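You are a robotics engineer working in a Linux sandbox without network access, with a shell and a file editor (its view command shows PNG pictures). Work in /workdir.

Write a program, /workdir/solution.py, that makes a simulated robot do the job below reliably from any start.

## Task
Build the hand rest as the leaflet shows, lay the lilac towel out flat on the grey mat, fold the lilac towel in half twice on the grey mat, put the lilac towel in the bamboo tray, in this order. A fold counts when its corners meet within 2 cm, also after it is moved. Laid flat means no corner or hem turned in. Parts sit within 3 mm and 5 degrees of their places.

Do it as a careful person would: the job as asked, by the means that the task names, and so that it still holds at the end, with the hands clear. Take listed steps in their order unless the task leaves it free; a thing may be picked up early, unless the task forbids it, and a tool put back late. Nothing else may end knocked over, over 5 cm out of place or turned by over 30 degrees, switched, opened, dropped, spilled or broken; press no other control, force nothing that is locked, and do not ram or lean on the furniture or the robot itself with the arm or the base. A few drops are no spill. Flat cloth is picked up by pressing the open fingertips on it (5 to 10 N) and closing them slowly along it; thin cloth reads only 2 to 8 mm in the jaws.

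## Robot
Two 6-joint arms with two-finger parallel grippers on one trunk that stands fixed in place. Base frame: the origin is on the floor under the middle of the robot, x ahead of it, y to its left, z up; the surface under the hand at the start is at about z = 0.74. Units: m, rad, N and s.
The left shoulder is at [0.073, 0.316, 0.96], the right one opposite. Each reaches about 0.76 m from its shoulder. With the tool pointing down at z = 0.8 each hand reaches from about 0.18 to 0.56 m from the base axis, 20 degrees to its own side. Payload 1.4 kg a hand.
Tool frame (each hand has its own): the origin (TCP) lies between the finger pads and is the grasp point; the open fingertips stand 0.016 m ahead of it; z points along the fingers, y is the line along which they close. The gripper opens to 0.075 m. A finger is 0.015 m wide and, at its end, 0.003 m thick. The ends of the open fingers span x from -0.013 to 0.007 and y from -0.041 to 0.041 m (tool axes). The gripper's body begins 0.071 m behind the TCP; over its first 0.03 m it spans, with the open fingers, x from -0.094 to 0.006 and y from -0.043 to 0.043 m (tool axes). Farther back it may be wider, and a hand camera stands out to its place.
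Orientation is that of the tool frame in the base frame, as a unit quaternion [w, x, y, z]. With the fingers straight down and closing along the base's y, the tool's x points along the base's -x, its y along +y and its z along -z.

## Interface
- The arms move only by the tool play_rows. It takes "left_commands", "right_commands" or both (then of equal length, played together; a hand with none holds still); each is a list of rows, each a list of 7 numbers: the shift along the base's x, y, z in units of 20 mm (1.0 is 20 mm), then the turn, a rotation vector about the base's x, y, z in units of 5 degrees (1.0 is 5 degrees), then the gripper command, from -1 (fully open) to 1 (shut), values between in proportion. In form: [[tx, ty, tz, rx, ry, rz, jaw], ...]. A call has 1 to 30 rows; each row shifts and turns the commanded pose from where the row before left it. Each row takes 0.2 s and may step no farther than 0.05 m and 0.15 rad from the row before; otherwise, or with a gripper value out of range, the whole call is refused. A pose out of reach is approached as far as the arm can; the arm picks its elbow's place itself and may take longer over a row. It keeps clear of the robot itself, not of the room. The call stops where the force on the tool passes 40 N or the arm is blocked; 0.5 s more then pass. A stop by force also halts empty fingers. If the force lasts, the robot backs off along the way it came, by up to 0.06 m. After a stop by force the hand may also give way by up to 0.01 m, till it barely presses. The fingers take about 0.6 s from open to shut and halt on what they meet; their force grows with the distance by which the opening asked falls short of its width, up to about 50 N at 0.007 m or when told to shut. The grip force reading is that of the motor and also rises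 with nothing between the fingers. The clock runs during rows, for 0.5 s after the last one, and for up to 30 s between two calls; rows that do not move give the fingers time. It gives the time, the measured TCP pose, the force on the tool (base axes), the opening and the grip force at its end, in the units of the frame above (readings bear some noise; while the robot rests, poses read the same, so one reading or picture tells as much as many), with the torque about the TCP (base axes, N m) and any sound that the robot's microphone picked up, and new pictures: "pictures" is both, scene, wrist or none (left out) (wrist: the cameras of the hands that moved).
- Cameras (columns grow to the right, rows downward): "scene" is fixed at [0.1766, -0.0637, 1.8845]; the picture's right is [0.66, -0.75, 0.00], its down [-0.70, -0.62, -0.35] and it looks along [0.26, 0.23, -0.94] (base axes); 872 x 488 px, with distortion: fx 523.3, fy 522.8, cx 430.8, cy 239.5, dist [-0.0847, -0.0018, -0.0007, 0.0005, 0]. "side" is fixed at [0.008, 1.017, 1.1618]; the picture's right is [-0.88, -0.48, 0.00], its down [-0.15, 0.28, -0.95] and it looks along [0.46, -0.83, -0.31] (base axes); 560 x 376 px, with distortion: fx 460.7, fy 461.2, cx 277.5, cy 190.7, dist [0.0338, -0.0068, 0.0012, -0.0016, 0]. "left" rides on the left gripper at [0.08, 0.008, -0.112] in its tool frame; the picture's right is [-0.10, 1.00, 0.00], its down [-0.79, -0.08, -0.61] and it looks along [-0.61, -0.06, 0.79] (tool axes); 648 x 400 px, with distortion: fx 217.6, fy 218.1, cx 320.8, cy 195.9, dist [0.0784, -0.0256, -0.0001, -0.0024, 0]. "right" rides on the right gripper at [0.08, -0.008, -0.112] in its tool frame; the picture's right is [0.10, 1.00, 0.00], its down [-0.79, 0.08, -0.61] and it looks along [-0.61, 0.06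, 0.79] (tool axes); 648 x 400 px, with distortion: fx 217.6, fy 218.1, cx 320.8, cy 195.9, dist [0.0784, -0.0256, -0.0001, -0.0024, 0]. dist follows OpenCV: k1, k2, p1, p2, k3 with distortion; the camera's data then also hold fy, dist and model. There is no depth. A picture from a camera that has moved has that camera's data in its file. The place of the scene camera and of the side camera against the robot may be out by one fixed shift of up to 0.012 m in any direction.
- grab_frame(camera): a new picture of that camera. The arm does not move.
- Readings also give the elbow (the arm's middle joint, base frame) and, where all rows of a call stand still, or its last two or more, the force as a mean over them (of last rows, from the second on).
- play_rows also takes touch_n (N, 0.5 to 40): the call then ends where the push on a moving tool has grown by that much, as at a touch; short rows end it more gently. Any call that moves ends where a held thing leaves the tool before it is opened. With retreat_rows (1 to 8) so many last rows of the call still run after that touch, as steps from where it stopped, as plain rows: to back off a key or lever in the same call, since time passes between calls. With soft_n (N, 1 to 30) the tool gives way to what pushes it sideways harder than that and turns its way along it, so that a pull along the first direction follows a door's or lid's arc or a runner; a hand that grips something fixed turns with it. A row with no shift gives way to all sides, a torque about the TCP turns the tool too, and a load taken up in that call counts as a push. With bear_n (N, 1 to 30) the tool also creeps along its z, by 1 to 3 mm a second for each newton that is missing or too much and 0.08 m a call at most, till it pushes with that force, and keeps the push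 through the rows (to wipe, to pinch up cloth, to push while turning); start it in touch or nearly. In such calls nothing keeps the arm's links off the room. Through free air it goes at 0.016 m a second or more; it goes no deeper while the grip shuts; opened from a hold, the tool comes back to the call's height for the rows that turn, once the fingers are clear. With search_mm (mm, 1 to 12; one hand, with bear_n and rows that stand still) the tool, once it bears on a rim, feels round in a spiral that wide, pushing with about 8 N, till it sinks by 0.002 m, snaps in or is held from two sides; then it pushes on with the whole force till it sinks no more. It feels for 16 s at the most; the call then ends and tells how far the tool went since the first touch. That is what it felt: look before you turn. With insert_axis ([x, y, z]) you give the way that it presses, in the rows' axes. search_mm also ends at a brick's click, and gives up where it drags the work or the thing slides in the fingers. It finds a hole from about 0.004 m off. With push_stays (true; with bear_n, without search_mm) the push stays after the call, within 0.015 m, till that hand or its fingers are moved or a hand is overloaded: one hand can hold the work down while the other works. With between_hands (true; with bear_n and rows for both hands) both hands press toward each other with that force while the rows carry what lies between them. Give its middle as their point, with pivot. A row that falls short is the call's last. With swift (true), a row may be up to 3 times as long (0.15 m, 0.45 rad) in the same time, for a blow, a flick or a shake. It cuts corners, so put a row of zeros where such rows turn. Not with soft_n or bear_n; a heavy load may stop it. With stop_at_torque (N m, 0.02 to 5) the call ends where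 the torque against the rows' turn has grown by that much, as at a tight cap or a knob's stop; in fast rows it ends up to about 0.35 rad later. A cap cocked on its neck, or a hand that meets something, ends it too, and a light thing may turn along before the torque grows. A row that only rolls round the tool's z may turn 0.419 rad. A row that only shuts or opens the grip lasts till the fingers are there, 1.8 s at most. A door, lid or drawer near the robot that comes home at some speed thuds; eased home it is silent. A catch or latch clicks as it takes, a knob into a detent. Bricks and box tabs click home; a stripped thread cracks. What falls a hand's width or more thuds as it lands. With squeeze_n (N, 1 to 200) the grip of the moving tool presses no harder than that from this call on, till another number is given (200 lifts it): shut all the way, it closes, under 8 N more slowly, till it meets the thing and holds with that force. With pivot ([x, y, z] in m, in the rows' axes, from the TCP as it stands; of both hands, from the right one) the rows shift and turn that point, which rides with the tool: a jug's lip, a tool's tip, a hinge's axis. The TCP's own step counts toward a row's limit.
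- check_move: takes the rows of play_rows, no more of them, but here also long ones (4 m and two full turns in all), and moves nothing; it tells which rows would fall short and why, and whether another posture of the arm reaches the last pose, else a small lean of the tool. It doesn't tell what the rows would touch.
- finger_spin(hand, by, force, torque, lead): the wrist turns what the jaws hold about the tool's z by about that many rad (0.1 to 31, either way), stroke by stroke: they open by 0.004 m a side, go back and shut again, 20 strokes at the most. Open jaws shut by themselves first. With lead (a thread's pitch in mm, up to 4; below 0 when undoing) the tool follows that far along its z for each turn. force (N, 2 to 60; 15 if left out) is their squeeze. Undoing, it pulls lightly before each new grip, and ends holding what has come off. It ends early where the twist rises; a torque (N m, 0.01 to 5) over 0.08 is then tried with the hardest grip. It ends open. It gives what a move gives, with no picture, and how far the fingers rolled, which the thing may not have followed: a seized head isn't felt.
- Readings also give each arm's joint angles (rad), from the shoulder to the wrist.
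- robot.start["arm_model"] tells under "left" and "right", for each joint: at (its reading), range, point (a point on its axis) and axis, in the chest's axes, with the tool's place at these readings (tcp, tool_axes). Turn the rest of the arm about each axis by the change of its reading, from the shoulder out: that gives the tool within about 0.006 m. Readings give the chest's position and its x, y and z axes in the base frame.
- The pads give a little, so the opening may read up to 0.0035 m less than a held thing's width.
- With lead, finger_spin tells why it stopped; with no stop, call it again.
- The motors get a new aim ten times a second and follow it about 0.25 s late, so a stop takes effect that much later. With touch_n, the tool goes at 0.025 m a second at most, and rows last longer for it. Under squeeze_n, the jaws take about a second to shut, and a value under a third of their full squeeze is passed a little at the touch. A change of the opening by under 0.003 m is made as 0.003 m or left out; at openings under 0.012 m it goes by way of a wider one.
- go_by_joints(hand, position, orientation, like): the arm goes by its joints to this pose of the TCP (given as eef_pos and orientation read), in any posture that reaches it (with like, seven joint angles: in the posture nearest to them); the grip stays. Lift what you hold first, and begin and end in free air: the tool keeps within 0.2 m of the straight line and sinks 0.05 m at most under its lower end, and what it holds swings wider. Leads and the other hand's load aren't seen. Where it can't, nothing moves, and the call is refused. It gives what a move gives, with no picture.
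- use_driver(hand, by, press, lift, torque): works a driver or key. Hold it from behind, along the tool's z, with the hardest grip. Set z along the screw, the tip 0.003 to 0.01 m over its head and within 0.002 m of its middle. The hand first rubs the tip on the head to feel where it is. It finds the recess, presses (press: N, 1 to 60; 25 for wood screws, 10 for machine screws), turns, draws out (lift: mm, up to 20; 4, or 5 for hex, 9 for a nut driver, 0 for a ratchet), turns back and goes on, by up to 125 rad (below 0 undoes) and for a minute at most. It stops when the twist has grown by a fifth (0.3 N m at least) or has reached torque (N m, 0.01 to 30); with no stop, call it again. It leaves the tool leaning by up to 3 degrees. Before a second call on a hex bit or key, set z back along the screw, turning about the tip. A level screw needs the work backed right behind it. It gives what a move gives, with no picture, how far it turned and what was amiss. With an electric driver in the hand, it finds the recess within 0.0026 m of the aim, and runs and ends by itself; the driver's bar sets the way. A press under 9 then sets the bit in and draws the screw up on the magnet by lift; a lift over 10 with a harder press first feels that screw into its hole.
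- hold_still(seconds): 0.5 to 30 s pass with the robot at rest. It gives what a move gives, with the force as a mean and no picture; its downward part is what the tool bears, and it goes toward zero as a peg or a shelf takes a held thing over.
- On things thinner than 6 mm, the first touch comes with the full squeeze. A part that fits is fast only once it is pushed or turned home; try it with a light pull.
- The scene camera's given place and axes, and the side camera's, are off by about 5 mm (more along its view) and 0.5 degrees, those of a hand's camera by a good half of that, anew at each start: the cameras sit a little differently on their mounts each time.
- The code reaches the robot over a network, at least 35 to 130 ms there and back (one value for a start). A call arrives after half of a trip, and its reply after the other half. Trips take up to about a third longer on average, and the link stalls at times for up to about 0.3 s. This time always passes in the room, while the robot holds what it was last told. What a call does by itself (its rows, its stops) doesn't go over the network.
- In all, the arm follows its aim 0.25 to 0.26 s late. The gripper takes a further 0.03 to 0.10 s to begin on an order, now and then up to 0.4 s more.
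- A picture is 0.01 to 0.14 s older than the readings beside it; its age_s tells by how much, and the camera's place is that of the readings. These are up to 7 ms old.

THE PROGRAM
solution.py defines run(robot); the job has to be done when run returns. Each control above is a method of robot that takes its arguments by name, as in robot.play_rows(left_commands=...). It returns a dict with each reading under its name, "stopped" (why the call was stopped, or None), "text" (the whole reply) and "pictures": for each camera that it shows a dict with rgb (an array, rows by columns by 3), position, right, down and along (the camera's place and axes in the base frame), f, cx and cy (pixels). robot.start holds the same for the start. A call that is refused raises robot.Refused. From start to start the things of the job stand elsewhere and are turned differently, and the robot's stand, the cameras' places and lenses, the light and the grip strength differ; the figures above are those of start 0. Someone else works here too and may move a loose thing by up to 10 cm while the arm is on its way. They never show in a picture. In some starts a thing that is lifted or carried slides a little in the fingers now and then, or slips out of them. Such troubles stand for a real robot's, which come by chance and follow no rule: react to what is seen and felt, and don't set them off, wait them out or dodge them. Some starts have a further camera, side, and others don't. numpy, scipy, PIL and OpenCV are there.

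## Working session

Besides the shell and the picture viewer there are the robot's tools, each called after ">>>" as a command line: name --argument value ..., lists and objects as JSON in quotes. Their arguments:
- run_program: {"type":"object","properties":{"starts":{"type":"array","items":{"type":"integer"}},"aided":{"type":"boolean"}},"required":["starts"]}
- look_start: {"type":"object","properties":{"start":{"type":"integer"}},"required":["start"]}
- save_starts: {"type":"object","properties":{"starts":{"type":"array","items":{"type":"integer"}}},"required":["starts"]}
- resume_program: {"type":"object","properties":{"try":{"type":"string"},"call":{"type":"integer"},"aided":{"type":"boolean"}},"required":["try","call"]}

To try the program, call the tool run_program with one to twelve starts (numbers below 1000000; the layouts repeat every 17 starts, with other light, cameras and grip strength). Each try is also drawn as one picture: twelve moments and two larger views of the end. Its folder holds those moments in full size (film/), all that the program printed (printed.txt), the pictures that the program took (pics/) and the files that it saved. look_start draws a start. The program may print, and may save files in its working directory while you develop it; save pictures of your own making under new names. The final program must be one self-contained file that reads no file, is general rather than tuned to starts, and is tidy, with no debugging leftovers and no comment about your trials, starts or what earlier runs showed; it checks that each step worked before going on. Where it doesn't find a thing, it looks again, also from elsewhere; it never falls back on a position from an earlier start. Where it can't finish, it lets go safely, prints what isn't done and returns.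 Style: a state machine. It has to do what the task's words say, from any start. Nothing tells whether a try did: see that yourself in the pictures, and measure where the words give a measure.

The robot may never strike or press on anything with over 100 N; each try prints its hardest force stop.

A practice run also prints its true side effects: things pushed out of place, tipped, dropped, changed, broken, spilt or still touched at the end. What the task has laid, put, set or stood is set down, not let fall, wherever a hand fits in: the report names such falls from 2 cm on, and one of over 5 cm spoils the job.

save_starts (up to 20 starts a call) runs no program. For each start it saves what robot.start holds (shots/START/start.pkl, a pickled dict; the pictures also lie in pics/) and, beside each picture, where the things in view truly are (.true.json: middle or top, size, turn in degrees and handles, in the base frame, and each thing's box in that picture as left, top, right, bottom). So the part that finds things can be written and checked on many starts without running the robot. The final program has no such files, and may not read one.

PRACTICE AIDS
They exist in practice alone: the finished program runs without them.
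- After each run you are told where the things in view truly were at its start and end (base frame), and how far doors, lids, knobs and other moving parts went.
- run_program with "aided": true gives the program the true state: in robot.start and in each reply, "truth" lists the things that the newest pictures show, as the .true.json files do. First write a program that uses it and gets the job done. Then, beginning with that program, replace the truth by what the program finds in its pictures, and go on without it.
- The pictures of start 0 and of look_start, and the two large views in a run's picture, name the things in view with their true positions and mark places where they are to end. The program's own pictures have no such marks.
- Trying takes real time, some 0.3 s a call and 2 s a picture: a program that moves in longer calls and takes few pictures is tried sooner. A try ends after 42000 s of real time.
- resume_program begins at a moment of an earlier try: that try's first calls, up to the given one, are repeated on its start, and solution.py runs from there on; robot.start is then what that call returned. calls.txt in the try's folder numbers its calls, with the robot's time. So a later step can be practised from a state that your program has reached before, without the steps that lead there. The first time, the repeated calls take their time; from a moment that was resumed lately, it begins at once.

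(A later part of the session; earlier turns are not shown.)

```bash
cd /workdir && cat src/00_head.py src/10_geom.py src/20_camera.py src/30_rig.py
```

```text
"""Builds the hand rest, spreads the towel on the mat, folds it twice and lays it in the tray."""

import collections
import contextlib
import functools
import itertools

import cv2
import numpy as np
from scipy import ndimage
from scipy.spatial.transform import Rotation

# Sizes of the things (m).
TABLE_Z = 0.740
MAT_Z = 0.741
MAT_SIZE = (0.400, 0.380)
TOWEL = 0.292
CLOTH_Z = 0.745
FOOT = np.array([0.190, 0.070, 0.018])
HOLES = np.array([[-0.07, 0.0, 0.009], [0.0, 0.0, 0.009], [0.07, 0.0, 0.009]])
HOLE_RADIUS, HOLE_DEPTH = 0.0115, 0.0105
POST = np.array([0.022, 0.022, 0.065])
POST_RADIUS, POST_LENGTH, POST_BEVEL = 0.0102, 0.065, 0.0003
CUSHION, SOCKET_DEPTH = np.array([0.204, 0.056, 0.040]), 0.011
PAD, PAD_ROUNDING = np.array([0.2035, 0.057, 0.022]), 0.0098
REST_HEIGHT = FOOT[2] - HOLE_DEPTH + POST_LENGTH - SOCKET_DEPTH + CUSHION[2]
TRAY, TRAY_WALL, TRAY_Z = np.array([0.210, 0.210, 0.024]), 0.005, 0.745

# The robot (m, rad).
SIDES = ("left", "right")
SIGN = {"left": 1.0, "right": -1.0}
SHOULDER = {side: np.array([0.06, 0.3 * SIGN[side], 0.96]) for side in SIDES}
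SHOULDER_OFFSET, UPPER_ARM, FOREARM, FOREARM_BEND, WRIST = 0.02, 0.264, 0.2523, 0.2402, 0.0741
WRIST_TO_TCP = np.array([0.0442, 0.0, 0.1662])
JOINT_LOW = np.array([-2.5, -1.53, 0.04, -1.535, -1.53, -2.055])
JOINT_HIGH = np.array([2.5, 2.05, 2.83, 1.535, 1.53, 2.055])
STAND = np.array([0.174, 0.46, 0.87])
PARK = np.array([0.13, 0.58, 0.98])
TRAVEL_Z = 0.90
OPEN = 0.075
TIP = 0.016
X, Y, UP = np.eye(3)
BOX_CORNERS = np.array(list(itertools.product((-0.5, 0.5), repeat=3)))


class Trouble(Exception):
    """A step did not work out."""
# ---------------------------------------------------------------------------------------------
# Geometry and kinematics
# ---------------------------------------------------------------------------------------------

def norm(v):
    return float(np.linalg.norm(v))


def unit(v):
    v = np.asarray(v, float)
    return v / np.maximum(np.linalg.norm(v, axis=-1, keepdims=True), 1e-12)


def wrap(angle, period=2 * np.pi):
    return (angle + period / 2) % period - period / 2


def heading(v):
    return float(np.arctan2(v[1], v[0]))


def bearing(angle):
    return np.array([np.cos(angle), np.sin(angle), 0.0])


def at_height(point, z):
    return np.array([point[0], point[1], z])


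def crossing(start, direction, other_start, other_direction):
    """Where two level lines meet."""
    along = np.cross(other_start - start, other_direction)[2] / np.cross(direction, other_direction)[2]
    return start + along * direction


def turn(vector):
    """The rotation matrix of a rotation vector."""
    return cv2.Rodrigues(np.asarray(vector, float))[0]


def turn_between(start, end):
    """The rotation vector, in base axes, that takes one orientation to another."""
    return Rotation.from_matrix(end @ start.T).as_rotvec()


class Solid(collections.namedtuple("Solid", "middle axes")):
    """Where a rigid thing is: its middle, and its own axes as columns."""

    @classmethod
    def level(cls, middle, yaw=0.0):
        return cls(np.asarray(middle, float), turn(yaw * UP))

    @property
    def yaw(self):
        return heading(self.axes[:, 0])

    def points(self, own):
        return self.middle + np.asarray(own) @ self.axes.T

    def own(self, points):
        return (np.asarray(points) - self.middle) @ self.axes

    def carrying(self, other):
        """The place of something that is given in this thing's own frame."""
        return Solid(self.points(other.middle), self.axes @ other.axes)

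    def relative(self, other):
        """The place of something in this thing's own frame."""
        return Solid(self.own(other.middle), self.axes.T @ other.axes)

    def nudged(self, change):
        return Solid(self.middle + change[:3], turn(change[3:6]) @ self.axes)

    def raised(self, height):
        return Solid(self.middle + height * UP, self.axes)

    def spun(self, angle, axis=UP):
        """Turned about one of its own axes."""
        return Solid(self.middle, self.axes @ turn(angle * axis))

    def toward(self, other, share):
        return self.nudged(share * np.r_[other.middle - self.middle, turn_between(self.axes, other.axes)])


def tool_axes(yaw, tilt=0.0, toward=None):
    """Fingers down with the camera looking along yaw, then leant by tilt in the heading toward."""
    toward = yaw if toward is None else toward
    return turn(-tilt * bearing(toward + np.pi / 2)) @ turn(yaw * UP) @ turn(np.pi * Y)


def tool_yaw(axes):
    return wrap(heading(axes[:, 1]) - np.pi / 2)


def arm_frames(side, q):
    """A point on each joint's axis, the axes, and the tool's orientation."""
    base = turn(q[0] * UP)
    shoulder = SHOULDER[side] + SHOULDER_OFFSET * base[:, 0]
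    elbow = shoulder + UPPER_ARM * base @ turn(q[1] * Y)[:, 2]
    pitch = elbow + FOREARM * base @ turn((q[1] + q[2] - FOREARM_BEND) * Y)[:, 2]
    hand = base @ turn((q[1] + q[2] + q[3]) * Y)
    wrist = pitch + WRIST * hand[:, 2]
    axes = hand @ turn(q[4] * X) @ turn(q[5] * UP)
    points = np.array([SHOULDER[side], shoulder, elbow, pitch, wrist, wrist])
    return points, np.array([UP, base[:, 1], base[:, 1], base[:, 1], hand[:, 0], axes[:, 2]]), axes


def forward(side, q):
    points, _, axes = arm_frames(side, q)
    return points[5] + axes @ WRIST_TO_TCP, axes


def inverse(side, position, axes):
    """The joint angles for a tool pose, and the span from the shoulder to the wrist."""
    wrist = position - axes @ WRIST_TO_TCP - SHOULDER[side]
    base = heading(wrist)
    back = turn(-base * UP)
    wrist, local = back @ wrist, back @ axes
    swing = -np.arcsin(np.clip(local[1, 2], -1, 1))
    pitch = np.arctan2(local[0, 2], local[2, 2]) % (2 * np.pi)
    rest = (turn(pitch * Y) @ turn(swing * X)).T @ local
    out = wrist[0] - WRIST * np.sin(pitch) - SHOULDER_OFFSET
    high = wrist[2] - WRIST * np.cos(pitch)
    span = np.hypot(out, high)
    bend = np.arccos(np.clip((span ** 2 - UPPER_ARM ** 2 - FOREARM ** 2) / (2 * UPPER_ARM * FOREARM), -1, 1))
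    lift = np.arctan2(out, high) - np.arctan2(FOREARM * np.sin(bend), UPPER_ARM + FOREARM * np.cos(bend))
    elbow = bend + FOREARM_BEND
    return np.array([base, lift, elbow, pitch - lift - elbow, swing, heading(rest[:, 0])]), span


def azimuth(side, point):
    return heading(np.asarray(point)[:2] - SHOULDER[side][:2])


def gravity_torques(side, q):
    """Roughly what the arm's own weight loads each joint with (N m)."""
    points, axes, tool = arm_frames(side, q)
    masses = np.array([0.0, 1.2, 1.0, 0.45, 0.4, 0.7])
    centres = (points + np.roll(points, -1, 0)) / 2
    centres[5] = points[5] + 0.07 * tool[:, 2]
    moments = [(masses[j:, None] * (centres[j:] - points[j])).sum(0) for j in range(6)]
    return (np.cross(moments, -9.81 * UP) * axes).sum(1)


def rectangle(size, step):
    """Points round a centred rectangle, and their outward normals."""
    points, normals = [], []
    for axis, sign in itertools.product((0, 1), (1, -1)):
        normal, along, length = sign * np.eye(3)[axis], np.eye(3)[1 - axis], size[1 - axis]
        count = max(2, round(length / step))
        points.append(normal * size[axis] / 2 + along * length * ((np.arange(count)[:, None] + 0.5) / count - 0.5))
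        normals.append(np.tile(normal, (count, 1)))
    return np.vstack(points), np.vstack(normals)


def placed(points, pose):
    """Points of a thing's own frame in the base frame; pose is x, y, z and yaw."""
    return np.asarray(points) @ turn(pose[3] * UP).T + pose[:3]
# ---------------------------------------------------------------------------------------------
# Pictures
# ---------------------------------------------------------------------------------------------

class View:
    """A picture with the place, axes and lens of the camera that took it."""

    def __init__(self, image, position, axes, lens, hidden=None, grey=None):
        self.image, self.position, self.axes, self.lens, self.grey = image, position, axes, lens, grey
        self.hidden = np.zeros(image.shape[:2], bool) if hidden is None else hidden

    @classmethod
    def of(cls, picture):
        left, _, right = np.linalg.svd(np.array([picture["right"], picture["down"], picture["along"]], float).T)
        matrix = np.array([[picture["f"], 0, picture["cx"]], [0, picture.get("fy", picture["f"]), picture["cy"]],
                           [0, 0, 1]], float)
        lens = matrix, np.array(picture.get("dist", np.zeros(5)), float)
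        return cls(np.asarray(picture["rgb"], np.float32), np.array(picture["position"], float), left @ right, lens)

    def standing(self, position, axes):
        return View(self.image, position, axes, self.lens, self.hidden, self.grey)

    def nudged(self, change):
        """The same picture from a pose shifted and turned in the camera's own axes."""
        return self.standing(self.position + self.axes @ change[:3], self.axes @ turn(change[3:6]))

    def pixels(self, points):
        local = (np.asarray(points, float) - self.position) @ self.axes
        depth = np.maximum(local[..., 2], 1e-3)
        x, y = local[..., 0] / depth, local[..., 1] / depth
        matrix, (k1, k2, p1, p2, k3) = self.lens
        r2 = np.minimum(x * x + y * y, 3.0)
        gain = 1 + r2 * (k1 + r2 * (k2 + r2 * k3))
        u = x * gain + 2 * p1 * x * y + p2 * (r2 + 2 * np.minimum(x * x, 3.0))
        v = y * gain + 2 * p2 * x * y + p1 * (r2 + 2 * np.minimum(y * y, 3.0))
        return np.stack([u * matrix[0, 0] + matrix[0, 2], v * matrix[1, 1] + matrix[1, 2]], -1)

    def rays(self, pixels):
        flat = cv2.undistortPointsIter(np.asarray(pixels, float).reshape(-1, 1, 2), *self.lens, None, None,
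                                       (3, 30, 1e-6)).reshape(-1, 2)
        return unit(np.c_[flat, np.ones(len(flat))] @ self.axes.T)

    def on_level(self, pixels, z):
        rays = self.rays(pixels)
        return self.position + rays * ((z - self.position[2]) / np.minimum(rays[:, 2], -1e-3))[:, None]

    def shows(self, pixels, border=2):
        """Which of the pixels lie in the picture and not behind the robot."""
        height, width = self.hidden.shape
        u, v = pixels[..., 0], pixels[..., 1]
        inside = (u >= border) & (u <= width - 1 - border) & (v >= border) & (v <= height - 1 - border)
        return inside & ~self.hidden[np.clip(v, 0, height - 1).astype(int), np.clip(u, 0, width - 1).astype(int)]


def sample(image, pixels):
    """The image's values at these (column, row) places."""
    if image.ndim == 3:
        return np.stack([sample(image[..., c], pixels) for c in range(image.shape[2])], -1)
    return ndimage.map_coordinates(image, [pixels[..., 1], pixels[..., 0]], order=1, mode="nearest")


def blur(image, sigma):
    return cv2.GaussianBlur(np.asarray(image, np.float32), (0, 0), sigma)


def disc(radius):
    size = 2 * int(round(radius)) + 1
    return cv2.getStructuringElement(cv2.MORPH_ELLIPSE, (size, size))


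def grown(mask, radius):
    """The mask widened, or for a negative radius narrowed, by so many cells."""
    change = cv2.dilate if radius > 0 else cv2.erode
    return change(mask.astype(np.uint8), disc(abs(radius))) > 0


def largest(mask):
    """The mask's largest connected patch."""
    labels, count = ndimage.label(mask)
    return labels == 1 + np.bincount(labels.ravel())[1:].argmax() if count else mask


def outline_in(view, points, outward, along):
    """The pixels of an outline's points and its outward normals there."""
    pixels = view.pixels(points)
    tangent = unit(view.pixels(points + 1e-4 * along) - pixels)
    normals = np.stack([tangent[..., 1], -tangent[..., 0]], -1)
    out = view.pixels(points + 1e-4 * outward) - pixels
    return pixels, normals * np.where((normals * out).sum(-1) < 0, -1.0, 1.0)[..., None]


def steepest_rise(signal, pixels, normals, reach):
    """Where along each normal the signal rises most steeply, and by how much a pixel."""
    steps = np.arange(-reach - 1.5, reach + 1.6, 0.5)
    profile = sample(signal, pixels[:, None] + normals[:, None] * steps[:, None])
    slope = (profile[:, 4:] - profile[:, :-4]) / 2
    best = 1 + np.argmax(slope[:, 1:-1], 1)
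    before, peak, after = (slope[np.arange(len(slope)), best + k] for k in (-1, 0, 1))
    is_peak = (peak >= before) & (peak >= after)
    shift = steps[best + 2] + 0.25 * np.clip((before - after) / np.minimum(before - 2 * peak + after, -1e-9), -1, 1)
    return pixels + normals * shift[:, None], np.where(is_peak, peak, 0.0)


def fit_outlines(outlines, guess, spread, reaches, least_rise):
    """Fits parameters so that a model's outlines fall on rising edges.

    outlines(parameters) lists (view, signal, points, outward, along) for each part of the outline.
    Gives the parameters and the share of the visible outline that lies on an edge."""
    guess, spread = np.asarray(guess, float), np.asarray(spread, float)
    change, share = np.zeros(len(guess)), 0.0
    for reach in reaches:
        found, shown = [], 0
        for view, signal, points, outward, along in outlines(guess + change * spread):
            pixels, normals = outline_in(view, points, outward, along)
            edges, rise = steepest_rise(signal, pixels, normals, reach)
            seen = view.shows(pixels)
            shown += seen.sum()
            keep = seen & view.shows(edges) & (rise > least_rise)
            found.append((keep, edges[keep], normals[keep]))

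        def misses(x):
            return np.concatenate([((part[0].pixels(part[2][keep]) - edges) * normals).sum(1)
                                   for part, (keep, edges, normals) in zip(outlines(guess + x * spread), found)])

        change = robust_step(misses, change, max(0.4, reach / 5), 0.7)
        share = np.sum(np.abs(misses(change)) < 1.2) / max(shown, 20)
    return guess + change * spread, share


def robust_step(misses, start, scale, pull):
    """Parameters near the start that take up the misses; strays weigh little, and all are pulled toward zero."""
    base, step = misses(start), np.zeros(len(start))
    slopes = np.array([misses(start + nudge) - base for nudge in 1e-3 * np.eye(len(start))]).T / 1e-3
    for _ in range(20):
        weighted = slopes.T / (1 + ((base + slopes @ step) / scale) ** 2)
        step = -np.linalg.solve(weighted @ slopes + pull ** 2 * np.eye(len(start)), weighted @ base + pull ** 2 * start)
    return start + step
# ---------------------------------------------------------------------------------------------
# The arms
# ---------------------------------------------------------------------------------------------

# Edges of the open left gripper as its camera sees them (tool frame, mm), clockwise in the picture.
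GRIPPER_EDGES = 1e-3 * np.array([
    [-35.0, -61.9, -62.1, 6.4, -62.4, -61.8], [6.4, -60.1, -51.0, 6.2, -45.5, -15.3],
    [6.0, -44.3, -10.6, 5.9, -40.8, 9.2], [-10.5, -37.6, 9.4, -58.4, -37.5, -60.5],
    [-1.8, -17.8, -70.3, -1.8, -0.5, -70.3], [6.1, 7.3, -64.0, 6.1, 24.1, -63.9],
    [-42.8, 37.6, -37.8, -10.7, 37.5, 13.2], [5.8, 40.7, 7.7, 5.7, 44.2, -11.2],
    [5.8, 45.7, -15.8, 5.6, 58.8, -46.7], [6.3, 61.9, -68.9, -24.8, 62.4, -68.6]]).reshape(-1, 2, 3)
# Corners of a finger from its pad outward, and of the gripper's body (tool frame).
FINGER = 1e-3 * np.array([[6, 0, 16], [-10, 0, 16], [6, 3, 16], [-10, 3, 16], [6, 24, -51], [6, 25, -69],
                          [6, 0, -69], [-70, 0, -69], [-70, 25, -69]])
GRIPPER_BODY = 1e-3 * np.array(list(itertools.product((7, -94), (-45, 45), (-63, -105, -160))))
# The box round the gripper that the robot keeps clear of its own stand.
GRIPPER_HULL = 1e-3 * np.array(list(itertools.product((7, -70), (-63, 63), (16, -70))))

# How far an arm may be from its readings: joint zeros, base shift, base tilt, two link lengths, sag.
ARM_SPREAD = np.r_[np.radians([0.8, 1.5, 1.5, 2.5, 1.5, 2.5]), 0.015, 0.015, 0.004, np.radians([0.8, 1.0]),
                   0.0025, 0.0025, np.radians([0.02, 0.04, 0.15, 0.2])]
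SAG = np.radians([0.0, 0.03, 0.04, 0.5, 0.7, 0.0])
MOUNT_SPREAD = np.array([0.003, 0.003, 0.006, 0.005, 0.005, 0.005])


@functools.cache
def hand_shape(opening):
    """Points on the outside of the fingers, the gripper's body and the camera (tool frame)."""
    fingers = [[x, side * (opening / 2 + out * (0.003 + 0.022 * up)), TIP - 0.085 * up]
               for up in np.linspace(0, 1, 7) for x in np.linspace(-0.011 - 0.058 * up, 0.007, 2 + round(4 * up))
               for side in (-1, 1) for out in (0, 1)]
    rail = itertools.product(np.linspace(-0.094, 0.006, 6), np.linspace(-0.065, 0.065, 7), [-0.071])
    body = itertools.product((-0.094, -0.044, 0.006), np.linspace(-0.05, 0.05, 5), (-0.1, -0.13, -0.16))
    camera = itertools.product((0.065, 0.098), (-0.02, 0.02), (-0.1, -0.125))
    return np.vstack([fingers, list(rail), list(body), list(camera)])


def tip_pose(point, axes):
    """The tool pose that has the fingertips at the point."""
    return Solid(point - TIP * axes[:, 2], axes)


def read_pose(reply, side):
    w, x, y, z = reply[side + "_orientation"]
    return np.array(reply[side + "_eef_pos"], float), Rotation.from_quat([x, y, z, w]).as_matrix()


class Posture:
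    """A tool pose as the motors read it; tells where things on the hand truly are."""

    def __init__(self, side, position, axes):
        self.side = side
        self.q = inverse(side, position, axes)[0]
        self.load = gravity_torques(side, self.q)
        self.read = forward(side, self.q)

    def truly(self, errors, position, axes):
        q = self.q + errors[:6] + self.load * (SAG + np.r_[0.0, errors[13:17], 0.0])
        points, _, tool = arm_frames(self.side, q)
        tcp = points[5] + tool @ WRIST_TO_TCP + errors[11:13] @ unit(np.diff(points[1:4], axis=0))
        tilt = turn([errors[9], errors[10], 0.0])
        tcp = SHOULDER[self.side] + errors[6:9] + tilt @ (tcp - SHOULDER[self.side])
        change = tilt @ tool @ self.read[1].T
        return tcp + change @ (position - self.read[0]), change @ axes


class Hand:
    """One arm: its calibration and its latest readings, as true poses."""

    def __init__(self, rig, side):
        self.rig, self.side = rig, side
        self.errors = np.zeros(len(ARM_SPREAD))
        self.mount = np.zeros(6)
        self.opening = OPEN
        self.failed_grips = []

    def true_pose(self, position, axes):
        return Posture(self.side, position, axes).truly(self.errors, position, axes)

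    def read_for(self, position, axes):
        """The reading at which the tool truly has this pose."""
        guess = position, axes
        for _ in range(3):
            there = self.true_pose(*guess)
            guess = guess[0] + position - there[0], axes @ there[1].T @ guess[1]
        return guess

    @property
    def pose(self):
        return Solid(*self.true_pose(*read_pose(self.rig.reply, self.side)))

    @property
    def position(self):
        return self.pose[0]

    @property
    def axes(self):
        return self.pose[1]

    @property
    def fingertips(self):
        position, axes = self.pose
        return position + TIP * axes[:, 2]

    @property
    def width(self):
        return float(self.rig.reply[self.side + "_width"])

    @property
    def holds(self):
        return self.opening == 0.0 and self.width > 0.0001

    def reaches(self, position, axes, margin=0.1, room=0.0):
        """Whether the arm gets to this pose within its joints' ranges and clear of the robot's own stand."""
        position = position - self.errors[6:9]
        q, span = inverse(self.side, position, axes)
        q -= self.errors[:6]
        if span > 0.502 or np.any(q < JOINT_LOW + margin) or np.any(q > JOINT_HIGH - margin):
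            return False
        hull, points = position + GRIPPER_HULL @ axes.T, position + hand_shape(0.05) @ axes.T
        in_stand = np.all(np.c_[hull[:, 0], np.abs(hull[:, 1]), hull[:, 2]] < STAND + room, axis=1)
        return not in_stand.any() and np.linalg.norm((points - SHOULDER[self.side])[:, :2], axis=1).min() > 0.08

    def leant(self, tips, axes, tilt):
        """The tool pose with the fingertips at a point, leant outward from these axes."""
        return tip_pose(tips, turn(-tilt * bearing(azimuth(self.side, tips) + np.pi / 2)) @ axes)

    def least_tilt(self, tips, axes):
        """How far the fingers must point outward (or inward, below zero) from these axes to reach the point."""
        return next((tilt for tilt in sorted(np.arange(-0.45, 1.3, 0.025), key=abs)
                     if self.reaches(*self.leant(tips, axes, tilt), room=0.014)), np.inf)

    def route(self, points, orientations):
        """Poses with the fingertips at the points, each leant outward as far as it and its neighbours need."""
        tilts = np.array([self.least_tilt(*step) for step in zip(points, orientations)])
        if np.inf in tilts:
            raise Trouble("the way is out of the %s hand's reach" % self.side)
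        tilts = np.where(tilts < -0.01, tilts, ndimage.maximum_filter1d(tilts, 3))
        return [self.leant(*step) for step in zip(points, orientations, tilts)]

    def corrected(self, view, reply):
        """A picture of this hand's camera with its true pose, and with the gripper blanked out."""
        position, axes = read_pose(reply, self.side)
        view = view.nudged(self.mount)
        hidden = np.zeros(view.hidden.shape, np.uint8)
        finger = FINGER + reply[self.side + "_width"] / 2 * Y
        for part in (finger, finger * [1, -1, 1], GRIPPER_BODY):
            pixels = np.clip(view.pixels(position + part @ axes.T), -2000, 2000)
            cv2.fillConvexPoly(hidden, cv2.convexHull(pixels.round().astype(np.int32)), 1)
        view = view.standing(*Posture(self.side, position, axes).truly(self.errors, view.position, view.axes))
        view.hidden = grown(hidden, 3)
        return view

    def look(self):
        return self.corrected(self.rig.grab(self.side), self.rig.reply)

    def move(self, position, axes=None, **options):
        """Goes there in a straight line."""
        return self.rig.follow({self.side: [(position, self.axes if axes is None else axes)]}, **options)

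    def settle(self, position, axes, within=0.0008):
        """Goes there and takes up what the soft joints leave over."""
        for _ in range(4):
            stopped = self.move(position, axes, speed=0.12, rest=1)
            if stopped or norm(self.position - position) < within:
                return stopped
        return None

    def over(self, position, axes):
        """The way up from a pose to where the hand clears everything, drawn in as far as the arm's reach asks."""
        way = [(position, axes)]
        for z in np.linspace(position[2], TRAVEL_Z, 4)[1:] if position[2] < TRAVEL_Z - 0.01 else []:
            position = at_height(position, z)
            while not self.reaches(position, axes, 0.05) and norm((position - SHOULDER[self.side])[:2]) > 0.36:
                position = position - 0.005 * bearing(azimuth(self.side, position))
            way.append((position, axes))
        return way

    def way_to(self, position, axes):
        """Up, across and down to the pose."""
        up, down = self.over(*self.pose), self.over(position, axes)[::-1]
        return up[1:] + self.swing(*down[0], up[-1]) + down[1:]

    def travel(self, position, axes):
        if self.rig.follow({self.side: self.way_to(position, axes)}):
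            raise Trouble("the %s hand was stopped on its way" % self.side)

    def swing(self, position, axes, start=None):
        """The way there that turns each joint evenly."""
        start, end = inverse(self.side, *(start or self.pose))[0], inverse(self.side, position, axes)[0]
        count = 1 + int(np.abs(end - start).max() / 0.25)
        return [forward(self.side, start + (end - start) * k / count) for k in range(1, count)] + [(position, axes)]

    def grip(self, opening, rows=1, **options):
        """Takes the jaws to this opening over so many rows."""
        steps = np.linspace(max(self.opening, self.width) if opening < self.opening else self.width, opening, rows + 1)
        self.opening = opening
        return self.rig.play({self.side: [row_for(0 * X, 0 * X, w) for w in steps[1:]]}, **options)


def row_for(shift, spin, opening):
    """One row of play_rows from a shift (m), a rotation vector (rad) and the jaws' opening (m)."""
    return np.r_[shift / 0.02, spin / np.radians(5), np.clip(1 - 2 * opening / OPEN, -1, 1)].tolist()


class Rig:
    """The robot, moved and seen through its calibration."""

    def __init__(self, robot):
        self.robot, self.reply = robot, robot.start
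        self.hands = {side: Hand(self, side) for side in SIDES}
        self.left, self.right = self.hands["left"], self.hands["right"]
        self.scene_change = np.zeros(6)
        self.greys = {}

    def grab(self, camera):
        view = View.of(self.robot.grab_frame(camera=camera)["pictures"][camera])
        view.grey = self.greys.get(camera)
        return view

    def scene(self):
        return self.grab("scene").nudged(self.scene_change)

    def play(self, rows, **options):
        """Plays rows for one hand or both; gives the reason if that stopped early."""
        count = len(next(iter(rows.values())))
        size = int(np.ceil(count / np.ceil(count / 30)))
        for first in range(0, count, size):
            part = {side + "_commands": some[first:first + size] for side, some in rows.items()}
            self.reply = self.robot.play_rows(**part, **options)
            if self.reply["stopped"]:
                return self.reply["stopped"]
            if "out of reach" in self.reply["text"]:
                return "out of reach"
        return None

    def follow(self, routes, speed=0.22, rest=0, **options):
        """Moves the hands together through their lists of poses, then rests for some rows."""
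        legs = max(len(route) for route in routes.values())
        now = {side: read_pose(self.reply, side) for side in routes}
        rows = {side: [] for side in routes}
        for leg in range(legs):
            steps = {}
            for side, route in routes.items():
                goal = self.hands[side].read_for(*route[min(leg, len(route) - 1)])
                steps[side] = goal[0] - now[side][0], turn_between(now[side][1], goal[1])
                now[side] = goal
            count = 1 + int(max(max(norm(shift) / (0.2 * speed), norm(spin) / 0.14) for shift, spin in steps.values()))
            for side, (shift, spin) in steps.items():
                rows[side] += [row_for(shift / count, spin / count, self.hands[side].opening)] * count
        for side in routes:
            rows[side] += [row_for(0 * X, 0 * X, self.hands[side].opening)] * rest
        return self.play(rows, **options)

    def park(self, *hands):
        """Swings the hands up and out to their sides, clear of the table and of the scene camera's view."""
        for _ in range(3):
            places = {hand: (PARK * [1, SIGN[hand.side], 1], tool_axes(1.3 * SIGN[hand.side]))
                      for hand in hands or self.hands.values()}
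            routes = {hand.side: hand.way_to(*place) for hand, place in places.items()
                      if norm(hand.position - place[0]) > 0.04}
            if not routes or not self.follow(routes):
                return
```

```bash
cd /workdir && cat src/50_towel_sight.py src/60_towel.py
```

```text
# ---------------------------------------------------------------------------------------------
# Seeing the towel and the tray
# ---------------------------------------------------------------------------------------------

Corner = collections.namedtuple("Corner", "tip inward angle score place")


class Outline:
    """The towel's outline on the table, run through anticlockwise in even steps."""

    STEP = 0.002

    def __init__(self, chart, mask, unknown, z):
        contour = max(cv2.findContours(mask.astype(np.uint8), cv2.RETR_EXTERNAL, cv2.CHAIN_APPROX_NONE)[0], key=len)
        cells = contour[::-1 if cv2.contourArea(contour, True) < 0 else 1, 0]
        points = ndimage.gaussian_filter1d(chart.place(cells), 1.5, axis=0, mode="wrap")
        run = np.r_[0.0, np.cumsum(np.linalg.norm(np.diff(points, axis=0), axis=1))]
        even = np.arange(0, run[-1], self.STEP)
        self.points = np.stack([np.interp(even, run, points[:, 0]), np.interp(even, run, points[:, 1]),
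                                np.full(len(even), z)], 1)
        self.seen = np.interp(even, run, grown(unknown, 3)[cells[:, 1], cells[:, 0]]) == 0
        self.area = cv2.contourArea(self.points[:, :2].astype(np.float32))
        self.middle = at_height(chart.points[mask].mean(0), z)

    @classmethod
    def find(cls, view, chart, z=CLOTH_Z):
        """The largest lilac patch in this part of the picture, or None."""
        tint = tints(view)
        signals = np.dstack([tint[..., :2].min(2), tint[..., 0] - tint[..., 1], tint[..., 2]])
        drawn, shown = chart.drawn(view, z, signals)
        lilac, reddish, bright = np.moveaxis(drawn, 2, 0)
        likely = shown & (lilac > 0.1) & (reddish < 0.25) & (bright > -0.5)
        core = largest(grown(likely, -0.004 / chart.cell))
        if core.sum() * chart.cell ** 2 < 6e-4:
            return None
        mask = shown & (lilac > 0.55 * np.median(lilac[core])) & (reddish < 0.3)
        mask &= bright > np.median(bright[core]) - 1.0
        mask = grown(grown(ndimage.binary_fill_holes(mask), -1), 1)
        labels = ndimage.label(mask)[0]
        unknown = ~shown
        unknown[[0, -1]] = unknown[:, [0, -1]] = True
        return cls(chart, labels == np.bincount(labels[core]).argmax(), unknown, z)

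    def corner_at(self, index, span):
        """How the outline would be read as two straight hems that meet here."""
        lines, crooked = [], 0.0
        for sign in (1, -1):
            some = (index + sign * np.arange(3, round(span / self.STEP))) % len(self.points)
            some = some[np.cumprod(self.seen[some]) > 0]
            if len(some) < 7:
                return None
            middle = self.points[some].mean(0)
            _, spread, axes = np.linalg.svd(self.points[some] - middle, full_matrices=False)
            lines.append((middle, axes[0] * np.sign(axes[0] @ (middle - self.points[index]))))
            crooked += spread[1] / np.sqrt(len(some))
        (ahead, onward), (behind, backward) = lines
        angle = np.arctan2(np.cross(onward, backward)[2], onward @ backward)
        if not 0.5 < angle < 2.4:
            return None
        tip = crossing(ahead, onward, behind, backward)
        blunt = np.linalg.norm(self.points - tip, axis=1).min()
        misfit = ((angle - np.pi / 2) / 0.4) ** 2 + (blunt / 0.008) ** 2 + (crooked / 0.002) ** 2
        inward = unit(onward + backward)
        return Corner(tip + inward * max(0.0, blunt - 0.003), inward, angle, 1 / (1 + misfit), index)

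    def corners(self, span=0.04):
        """The pointed places of the outline in their order, each scored as a corner of the cloth."""
        ahead, behind = (unit(np.roll(self.points, shift, 0) - self.points) for shift in (-7, 7))
        bend = np.pi - np.arctan2(np.cross(ahead, behind)[:, 2], (ahead * behind).sum(1)) % (2 * np.pi)
        peaks = np.flatnonzero((bend == ndimage.maximum_filter1d(bend, 21, mode="wrap")) & (bend > 0.55) & self.seen)
        return [corner for corner in (self.corner_at(index, span) for index in peaks) if corner]

    def outermost(self, inward, near=None):
        """The place of the outline that stands out farthest against this direction, as a blunt corner."""
        away = 0.0 if near is None else np.linalg.norm(self.points - near, axis=1) > 0.03
        index = np.argmin(self.points @ inward + away)
        return Corner(self.points[index], inward, np.pi, 0.08, index)

    def tips(self):
        """The corners, and the blunt places that stand out between them."""
        tips = self.corners()
        for blunt in (self.outermost(bearing(angle)) for angle in np.arange(0, 2 * np.pi, np.pi / 8)):
            if all(norm(blunt.tip - other.tip) > 0.04 for other in tips):
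                ahead, behind = self.points[(blunt.place + np.array([15, -15])) % len(self.points)]
                tips.append(blunt._replace(inward=np.cross(UP, unit(ahead - behind))))
        return tips

    def between(self, first, second):
        """The length of the outline from one corner on to another."""
        return (second.place - first.place) % len(self.points) * self.STEP

    def frame(self):
        """The four-sided figure that fits the outline: near right, far right, far left and near left corner."""
        box = cv2.boxPoints(cv2.minAreaRect(self.points[:, :2].astype(np.float32)))
        box = np.array(sorted((at_height(point, self.middle[2]) for point in box),
                              key=lambda point: heading(point - at_height(box.mean(0), 0))))
        sides = []
        for start, end in zip(box, np.roll(box, -1, 0)):
            local = Solid.level((start + end) / 2, heading(end - start))
            along, inward, _ = local.own(self.points).T
            near = (np.abs(along) < 0.4 * norm(end - start)) & (inward < 0.03)
            slope, offset = np.polyfit(along[near], inward[near], 1) if near.sum() > 15 else (0.0, 0.0)
            sides.append((local.points(offset * Y), local.axes @ unit([1.0, slope, 0.0])))
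        return np.array([crossing(*sides[k - 1], *sides[k]) for k in range(4)])

    def is_rectangle(self, depth, width, within):
        """Whether the towel lies as a rectangle of this size, squarely before the robot."""
        frame = self.frame()
        sides = np.linalg.norm(frame - np.roll(frame, -1, 0), axis=1)
        strays = [abs(cv2.pointPolygonTest(frame[:, :2].astype(np.float32), point[:2].tolist(), True))
                  for point in self.points]
        LOG("rectangle", sides, np.max(strays), heading(frame[1] - frame[0]))
        return (np.all(np.abs(sides - [depth, width] * 2) < within) and max(strays) < within
                and abs(heading(frame[1] + frame[2] - frame[0] - frame[3])) < 0.25)

    def frame_corners(self):
        frame = self.frame()
        return [Corner(point, unit(unit(before - point) + unit(after - point)), np.pi / 2, 1.0, 0)
                for before, point, after in zip(np.roll(frame, 1, 0), frame, np.roll(frame, -1, 0))]

    def edge_near(self, edge, length):
        """The middle of the straight edge of this length that lies about there; None if there is none."""
        local = Solid.level(edge.tip, heading(edge.inward))
        inward, along, _ = local.own(self.points[self.seen]).T
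        side = (np.abs(along) < 0.35 * length) & (np.abs(inward) < 0.025)
        if side.sum() < 20:
            return None
        slope, offset = np.polyfit(along[side], inward[side], 1)
        ends = [along[(np.abs(inward - offset - 0.028) < 0.016) & (np.abs(along - end) < 0.03)]
                for end in (length / 2, -length / 2)]
        if min(map(len, ends)) < 5:
            return None
        middle = np.mean([np.median(end) for end in ends])
        return edge._replace(tip=local.points([offset + slope * middle, middle, 0.0]),
                             inward=local.axes @ unit([1.0, -slope, 0.0]))

    def overhang(self, flat):
        """How far the doubled towel stands out over the near hem of the flat one, at its left and at its right."""
        near_right, _, _, near_left = flat.frame()
        ahead, across, _ = Solid.level(near_right, heading(near_left - near_right) - np.pi / 2).own(self.points).T
        return [-ahead[np.abs(across - at) < 0.012].min(initial=TOWEL) for at in (TOWEL - 0.03, 0.025)]

    def beyond(self, solid, size):
        """How far the outline stands out over a level rectangle."""
        return float((np.abs(solid.own(self.points)[:, :2]) - np.array(size[:2]) / 2).max())


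def top_edge(view, corner, along, inward):
    """The top layer's edge near a corner, as the innermost line where the cloth gets brighter: point and direction."""
    runs, depths, slopes = np.arange(0.004, 0.056, 0.002), np.arange(-0.012, 0.04, 0.001), np.linspace(-0.3, 0.3, 21)
    points = corner + runs[:, None] * along + (depths[:, None, None] + slopes[:, None] * runs)[..., None] * inward
    blue = np.log(blur(view.image[..., 2], 0.5) + 5)
    inside, outside = (sample(blue, view.pixels(points + side * inward)) for side in (0.0015, -0.0015))
    scores = np.clip(inside - outside, -0.08, 0.16).mean(2)
    best = scores.max(1)
    peaks = np.flatnonzero((best == ndimage.maximum_filter1d(best, 5)) & (best > 0.04))
    peak = peaks[-1] if len(peaks) else best.argmax()
    return corner + depths[peak] * inward, unit(along + slopes[scores[peak].argmax()] * inward)


class OpenCorner:
    """The near left corner of the twice folded towel, where its own four corners lie on one another.

    The top layer is the brightest, and lower ones show where they stand out. Places are told from the top layer's
    corner, ahead and to the right."""

    def __init__(self, view, middle, level):
        self.level, self.outline = level, Outline.find(view, Chart.around(middle, 0.14, 0.001), level + 0.011)
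        near_right, _, far_left, near_left = self.outline.frame()
        self.ahead, self.right = ahead, right = unit(far_left - near_left), unit(near_right - near_left)
        self.top = at_height(near_left + 0.01 * (ahead + right), level + 0.023)
        for _ in range(3):
            self.top = crossing(*top_edge(view, self.top, ahead, right), *top_edge(view, self.top, right, ahead))
        rounded = [self.outermost(self.outline, angle) for angle in (0.25, np.pi / 4, 1.3)]
        self.upper = np.vstack([[0.0, 0.0], np.array(rounded) - [0.0, 0.0015]])

    def own(self, outline):
        return (outline.points[outline.seen] - self.top) @ np.array([self.ahead, self.right]).T

    def outermost(self, outline, angle, reach=0.025):
        own = self.own(outline)
        return own[np.argmin(own @ bearing(angle)[:2] + np.maximum(own.max(1) - reach, 0.0) * 100)]

    def bottom_seen(self, view):
        """The bottom layer's corner in a picture from low down before it; None if it makes no step there."""
        chart = Chart.around(self.top + 0.012 * (self.ahead + self.right), 0.05, 0.0005)
        low, high = (Outline.find(view, chart, self.level + height) for height in (0.003, 0.012))
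        if not all(outline and outline.seen.any() for outline in (low, high)):
            return None
        ahead, right = self.outermost(low, 0.3, 0.04) - [0.001, 0.003]
        step = right - self.outermost(high, 1.3, 0.04)[1]
        return [ahead, self.upper[-1, 1] + step] if step > 0.004 else None

    def bottom_reckoned(self, overhang):
        """The hidden bottom corner is drawn in as far as the other layers have taken up its length."""
        ahead, right = self.own(self.outline).T
        width = right[np.abs(ahead - 0.025) < 0.012].max(initial=0.0)
        return [self.upper[1, 0] + max(0.003, overhang - 0.005), 1.6 * (width - 0.1405)]

    def gap(self, bottom):
        """The greatest distance between two of the corners."""
        corners = np.vstack([self.upper, bottom])
        LOG("corners", self.top, corners)
        return np.linalg.norm(corners - corners[:, None], axis=2).max()


def find_tray(view, mat):
    """The bamboo tray, which is redder than the table round it; None if it doesn't show."""
    chart = Chart(mat[:2] + [-0.22, -0.65], mat[:2] + [0.42, 0.0], 0.003)
    red, blue, _ = np.moveaxis(chart.drawn(view, TABLE_Z + TRAY[2] - 0.004, tints(view))[0], 2, 0)
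    wood, on_mat = blue < -0.2, chart.under(flat_outline(MAT_SIZE, mat, 0.02)[0])
    if not wood.any():
        return None
    redder = np.where(wood, ramp(red - np.median(red[wood]), 0.015, 0.085), 0.25 * ~on_mat)
    score, middle, yaw = chart.best_rectangle(redder, TRAY - 0.004, 0.018, np.radians(np.arange(-44, 46, 2)))
    LOG("tray", score, middle, yaw)
    return Solid.level(at_height(middle, TABLE_Z + TRAY[2] / 2), yaw) if score > 0.35 else None


def drop_before(mat):
    """The space before the mat, where the table ends, as a box."""
    return Solid.level(placed([-MAT_SIZE[0] / 2 - 0.124, 0.0, -0.05], mat), mat[3]), np.array([0.2, 2.0, 0.1])


def robot_stand():
    """The robot's own stand, as a box."""
    return Solid.level(STAND[2] / 2 * UP), STAND * [2, 2, 1]


def rim_of(tray):
    """The tray's four walls as boxes."""
    walls, size = [tray.spun(k * np.pi / 2) for k in range(4)], np.r_[TRAY_WALL, TRAY[1:]]
    return [(Solid(wall.points((TRAY[0] - TRAY_WALL) / 2 * X), wall.axes), size) for wall in walls]
# ---------------------------------------------------------------------------------------------
# Pinching cloth
# ---------------------------------------------------------------------------------------------

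# The inner fingertip stands on the cloth at the point; the outer one begins a width away, lower by the step.
# Where inward is zero, both close evenly on the point.
Pinch = collections.namedtuple("Pinch", "cost hand point inward width step yaw tilt")

PINCH_DEPTHS = (0.024, 0.030, 0.036)
PRESS = 7.0


def pinch_pose(pinch, opening, height=0.0):
    lean = turn(np.arcsin(min(0.74, pinch.step / (opening + 0.003))) * np.cross(pinch.inward, UP))
    return tip_pose(pinch.point + height * UP - lean @ pinch.inward * opening / 2,
                    lean @ tool_axes(pinch.yaw, pinch.tilt))


def shut_to(pinch):
    """The opening down to which the fingers slide along the table before they grip."""
    return 0.005 + 0.6 * pinch.step


def key_poses(pinch):
    return [pinch_pose(pinch, *at) for at in ((pinch.width, 0.0), (shut_to(pinch), 0.0), (pinch.width, 0.05))]


def is_reached(pinch):
    return all(pinch.hand.reaches(*pose) for pose in key_poses(pinch))


def is_clear(pinch, boxes):
    return all(clearance(pose.points(hand_shape(pinch.width)), boxes) > 0.006 for pose in key_poses(pinch))


def plan_pinch(hand, edge, boxes, depth=PINCH_DEPTHS[0], step=0.002, askew=0.6, cost=lambda pinch: 0.0):
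    """The best way to stand one finger so deep inside an edge or corner and the other just outside, or None."""
    point, width = at_height(edge.tip + depth * edge.inward, MAT_Z + step), depth + 0.008 + step / 2
    radial, pinches = azimuth(hand.side, point), []
    for half, off in itertools.product((-1, 1), np.linspace(-askew, askew, 1 + 2 * round(askew / 0.075))):
        inward = turn(off * UP) @ edge.inward
        roll = wrap(heading(inward) + half * np.pi / 2 - radial)
        for tilt in np.arange(0, 0.7, 0.05) if abs(roll) < 1.95 else []:
            awkward = tilt + 1.5 * abs(off) + 0.05 * abs(roll)
            pinch = Pinch(awkward, hand, point, inward, width, step, radial + roll, tilt)
            if is_reached(pinch):
                if is_clear(pinch, boxes):
                    pinches.append(pinch._replace(cost=pinch.cost + cost(pinch)))
                break
    return min(pinches, key=lambda pinch: pinch.cost, default=None)


def stand_over(rig, places, height=0.1):
    """Takes each open hand to where its camera looks down on a point, with the given yaw."""
    routes = {}
    for hand, (point, yaw) in places.items():
        hand.opening = OPEN
        tips = at_height(point, MAT_Z + height)
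        tips -= 0.1 * np.clip(hand.least_tilt(tips, tool_axes(yaw)), 0.0, 0.6) * bearing(azimuth(hand.side, tips))
        pose = hand.route([tips], [tool_axes(yaw)])[0]
        is_near = norm((hand.fingertips - point)[:2]) < 0.33 and hand.position[2] < TRAVEL_Z + 0.02
        routes[hand.side] = [pose] if is_near else hand.way_to(*pose)
    if rig.follow(routes):
        raise Trouble("a hand did not get over the towel")


def closing_rows(pinch):
    """Rows that slide the outer fingertip along the table up to the inner one, ever more slowly."""
    openings = shut_to(pinch) + (min(pinch.width, pinch.hand.width) - shut_to(pinch)) * np.linspace(1, 0, 11) ** 1.4
    poses = [pinch.hand.read_for(*pinch_pose(pinch, opening)) for opening in openings]
    return [row_for(after[0] - before[0], turn_between(before[1], after[1]), opening)
            for before, after, opening in zip(poses, poses[1:], openings[1:])]


def pinch_up(rig, pinches, least=0.001, squeeze=200):
    """Presses the inner fingertips on the cloth, slides the outer ones slowly up to them, grips and lifts a little.

    Jaws that read less than the least have not got enough cloth, and open again."""
    for pinch in pinches:
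        pinch.hand.opening = pinch.width
    if rig.follow({p.hand.side: [pinch_pose(p, p.width, 0.045), pinch_pose(p, p.width, 0.02)] for p in pinches}):
        raise Trouble("a hand did not get down to the towel")
    for pinch in pinches:
        pinch.hand.move(*pinch_pose(pinch, pinch.width, MAT_Z + pinch.step - 0.014 - pinch.point[2]), touch_n=4)
    LOG("touch", *[p.hand.fingertips for p in pinches])
    rig.play({p.hand.side: [row_for(0 * X, 0 * X, p.width)] * 2 for p in pinches}, bear_n=PRESS, squeeze_n=squeeze)
    LOG("bear", *[p.hand.fingertips for p in pinches])
    for _ in range(3):
        stopped = rig.play({p.hand.side: closing_rows(p) for p in pinches}, bear_n=PRESS)
        if "left the tool" not in (stopped or "") or min(p.hand.width for p in pinches) < 0.016:
            break
    for pinch in pinches:
        pinch.hand.opening = 0.0
    rig.play({p.hand.side: [row_for(0 * X, 0 * X, 0.0)] * 2 for p in pinches})
    LOG("shut", *[p.hand.fingertips for p in pinches])
    rig.follow({p.hand.side: [p.hand.pose.raised(0.015)] for p in pinches}, speed=0.05)
    rig.note("pinched")
    for pinch in pinches:
        if pinch.hand.width < least:
            pinch.hand.move(*pinch.hand.pose.raised(-0.01))
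            let_go(rig, {pinch.hand: -pinch.inward})


def carry(rig, ways, speed=0.15):
    """Moves the fingertips of each hand through its points, with its orientations there, and checks the hold.

    The last leg is a call of its own, which takes up what the soft joints have left over."""
    routes = {hand: hand.route(*way) for hand, way in ways.items()}
    for legs in (slice(0, -1), slice(-1, None)):
        stopped = rig.follow({hand.side: route[legs] for hand, route in routes.items()}, speed=speed)
        if "left the tool" in (stopped or "") or not all(hand.holds for hand in ways):
            raise Trouble("the towel slipped out of the fingers")
        if stopped and any(norm(hand.position - route[legs][-1].middle) > 0.025 for hand, route in routes.items()):
            raise Trouble("a hand with the towel was stopped on its way")
    LOG("off", *[hand.fingertips - way[0][-1] for hand, way in ways.items()])


def let_go(rig, outward, sweep=0.0, opening=0.036):
    """Opens the outer fingers while the inner ones stay, then draws the hands outward by the sweep, and up."""
    for hand in outward:
        hand.opening = opening
    rig.play({hand.side: [row_for(0.004 * away, 0 * X, width) for width in np.linspace(0.012, opening, 4)]
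              for hand, away in outward.items()})
    rig.follow({hand.side: [Solid(hand.position + sweep * away + rise * UP, hand.axes) for rise in (0.004, 0.06)]
                for hand, away in outward.items()}, speed=0.12)


def put_cloth_down(rig, middle):
    """Lays whatever cloth the hands still hold down across this place on the mat, and lets go."""
    holding = [hand for hand in rig.hands.values() if hand.holds and hand.fingertips[2] > MAT_Z + 0.05]
    if holding:
        start = np.mean([hand.fingertips for hand in holding], 0)
        shift = at_height(middle - 0.12 * X, MAT_Z + 0.02) - start
        with contextlib.suppress(Trouble):
            carry(rig, {hand: upright(hand, hand.fingertips + np.linspace(0 * X, shift, 7)[1:], tool_yaw(hand.axes))
                        for hand in holding})
    for hand in rig.hands.values():
        if hand.opening == 0.0:
            hand.grip(0.04, rows=3)


def close_look(hand, corner, z=CLOTH_Z):
    """The corner as the hand's own camera sees it from above."""
    outline = Outline.find(hand.look(), Chart.around(corner.tip, 0.075, 0.001), z)
    if outline is None:
        raise Trouble("the towel is not where it was")
    near = [found for found in outline.corners(0.035)
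            if norm(found.tip - corner.tip) < 0.03 and found.inward @ corner.inward > 0.5]
    if not near and corner.score > 0.5:
        raise Trouble("a corner of the towel is not where it was")
    seen = max(near, key=lambda found: found.score * np.exp(-norm(found.tip - corner.tip) / 0.02),
               default=outline.outermost(corner.inward, corner.tip))
    LOG("look", hand.side, seen.tip, seen.tip - corner.tip, seen.score)
    return seen


def plan_corners(corners, boxes, depth=PINCH_DEPTHS[0], earlier=None):
    """A pinch for each hand's corner that keeps it off the other hand and near its earlier yaw; None if none."""
    def cost(pinch):
        camera = pinch.point - 0.11 * bearing(pinch.yaw)
        crowding = sum(5 * max(0.0, 0.22 - norm((camera - corner.tip)[:2]))
                       for hand, corner in corners.items() if hand is not pinch.hand)
        return crowding + (2.0 * (abs(wrap(pinch.yaw - earlier[pinch.hand].yaw)) > 0.9) if earlier else 0.0)

    pinches = {hand: plan_pinch(hand, corner, boxes, depth, cost=cost) for hand, corner in corners.items()}
    return None if None in pinches.values() else pinches


def take_corners(rig, corners, boxes):
    """Pinches each hand's corner by its tip, a little deeper each time that it misses; gives the pinches."""
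    corners, pinches = dict(corners), plan_corners(corners, boxes)
    for depth in PINCH_DEPTHS if pinches else []:
        free = [hand for hand in corners if not hand.holds]
        stand_over(rig, {hand: (pinches[hand].point, pinches[hand].yaw) for hand in free})
        for hand in free:
            corners[hand] = close_look(hand, corners[hand])
        closer = plan_corners(corners, boxes, depth, pinches)
        for hand in free:
            point = at_height(corners[hand].tip + depth * corners[hand].inward, pinches[hand].point[2])
            pinches[hand] = closer[hand] if closer else pinches[hand]._replace(point=point, width=depth + 0.009)
        pinch_up(rig, [pinches[hand] for hand in free])
        if all(hand.holds for hand in corners):
            return pinches
    raise Trouble("a corner of the towel could not be pinched")


def upright(hand, points, yaws):
    """The points, and orientations with the fingers down at these yaws or as near to them as the arm gets."""
    orientations = []
    for point, yaw in zip(points, np.broadcast_to(yaws, len(points))):
        radial = azimuth(hand.side, point)
        choices = [tool_axes(radial + roll) for roll in np.linspace(np.clip(yaw - radial, -1.8, 1.8), 0.0, 12)]
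        reached = (axes for axes in choices if -0.1 < hand.least_tilt(point, axes) < np.inf)
        orientations.append(next(reached, choices[-1]))
    return points, orientations


def arch(start, end, rise):
    """Points from one place over to another; they come down gently, so that cloth stays taut behind the hand."""
    shares = np.array([0.05, 0.15, 0.3, 0.45, 0.6, 0.75, 0.88, 1.0])[:, None]
    heights = np.array([0.3, 0.7, 1.0, 0.95, 0.72, 0.42, 0.18, 0.0])[:, None]
    return start + shares * (end - start) + rise * heights * UP


def hem_yaw(pinch, hem, goal_hem, goal_inward):
    """The yaw that has the pinched corner lying untwisted when its hem and inside point the new ways."""
    tab = bearing(pinch.yaw) * np.sign(bearing(pinch.yaw) @ hem)
    goal_tab = np.cross(UP, goal_inward) * np.sign(np.cross(UP, goal_inward) @ goal_hem)
    return (pinch.yaw + wrap(heading(goal_hem) - heading(hem))
            + wrap(heading(goal_tab) - heading(goal_hem)) - wrap(heading(tab) - heading(hem)))
```

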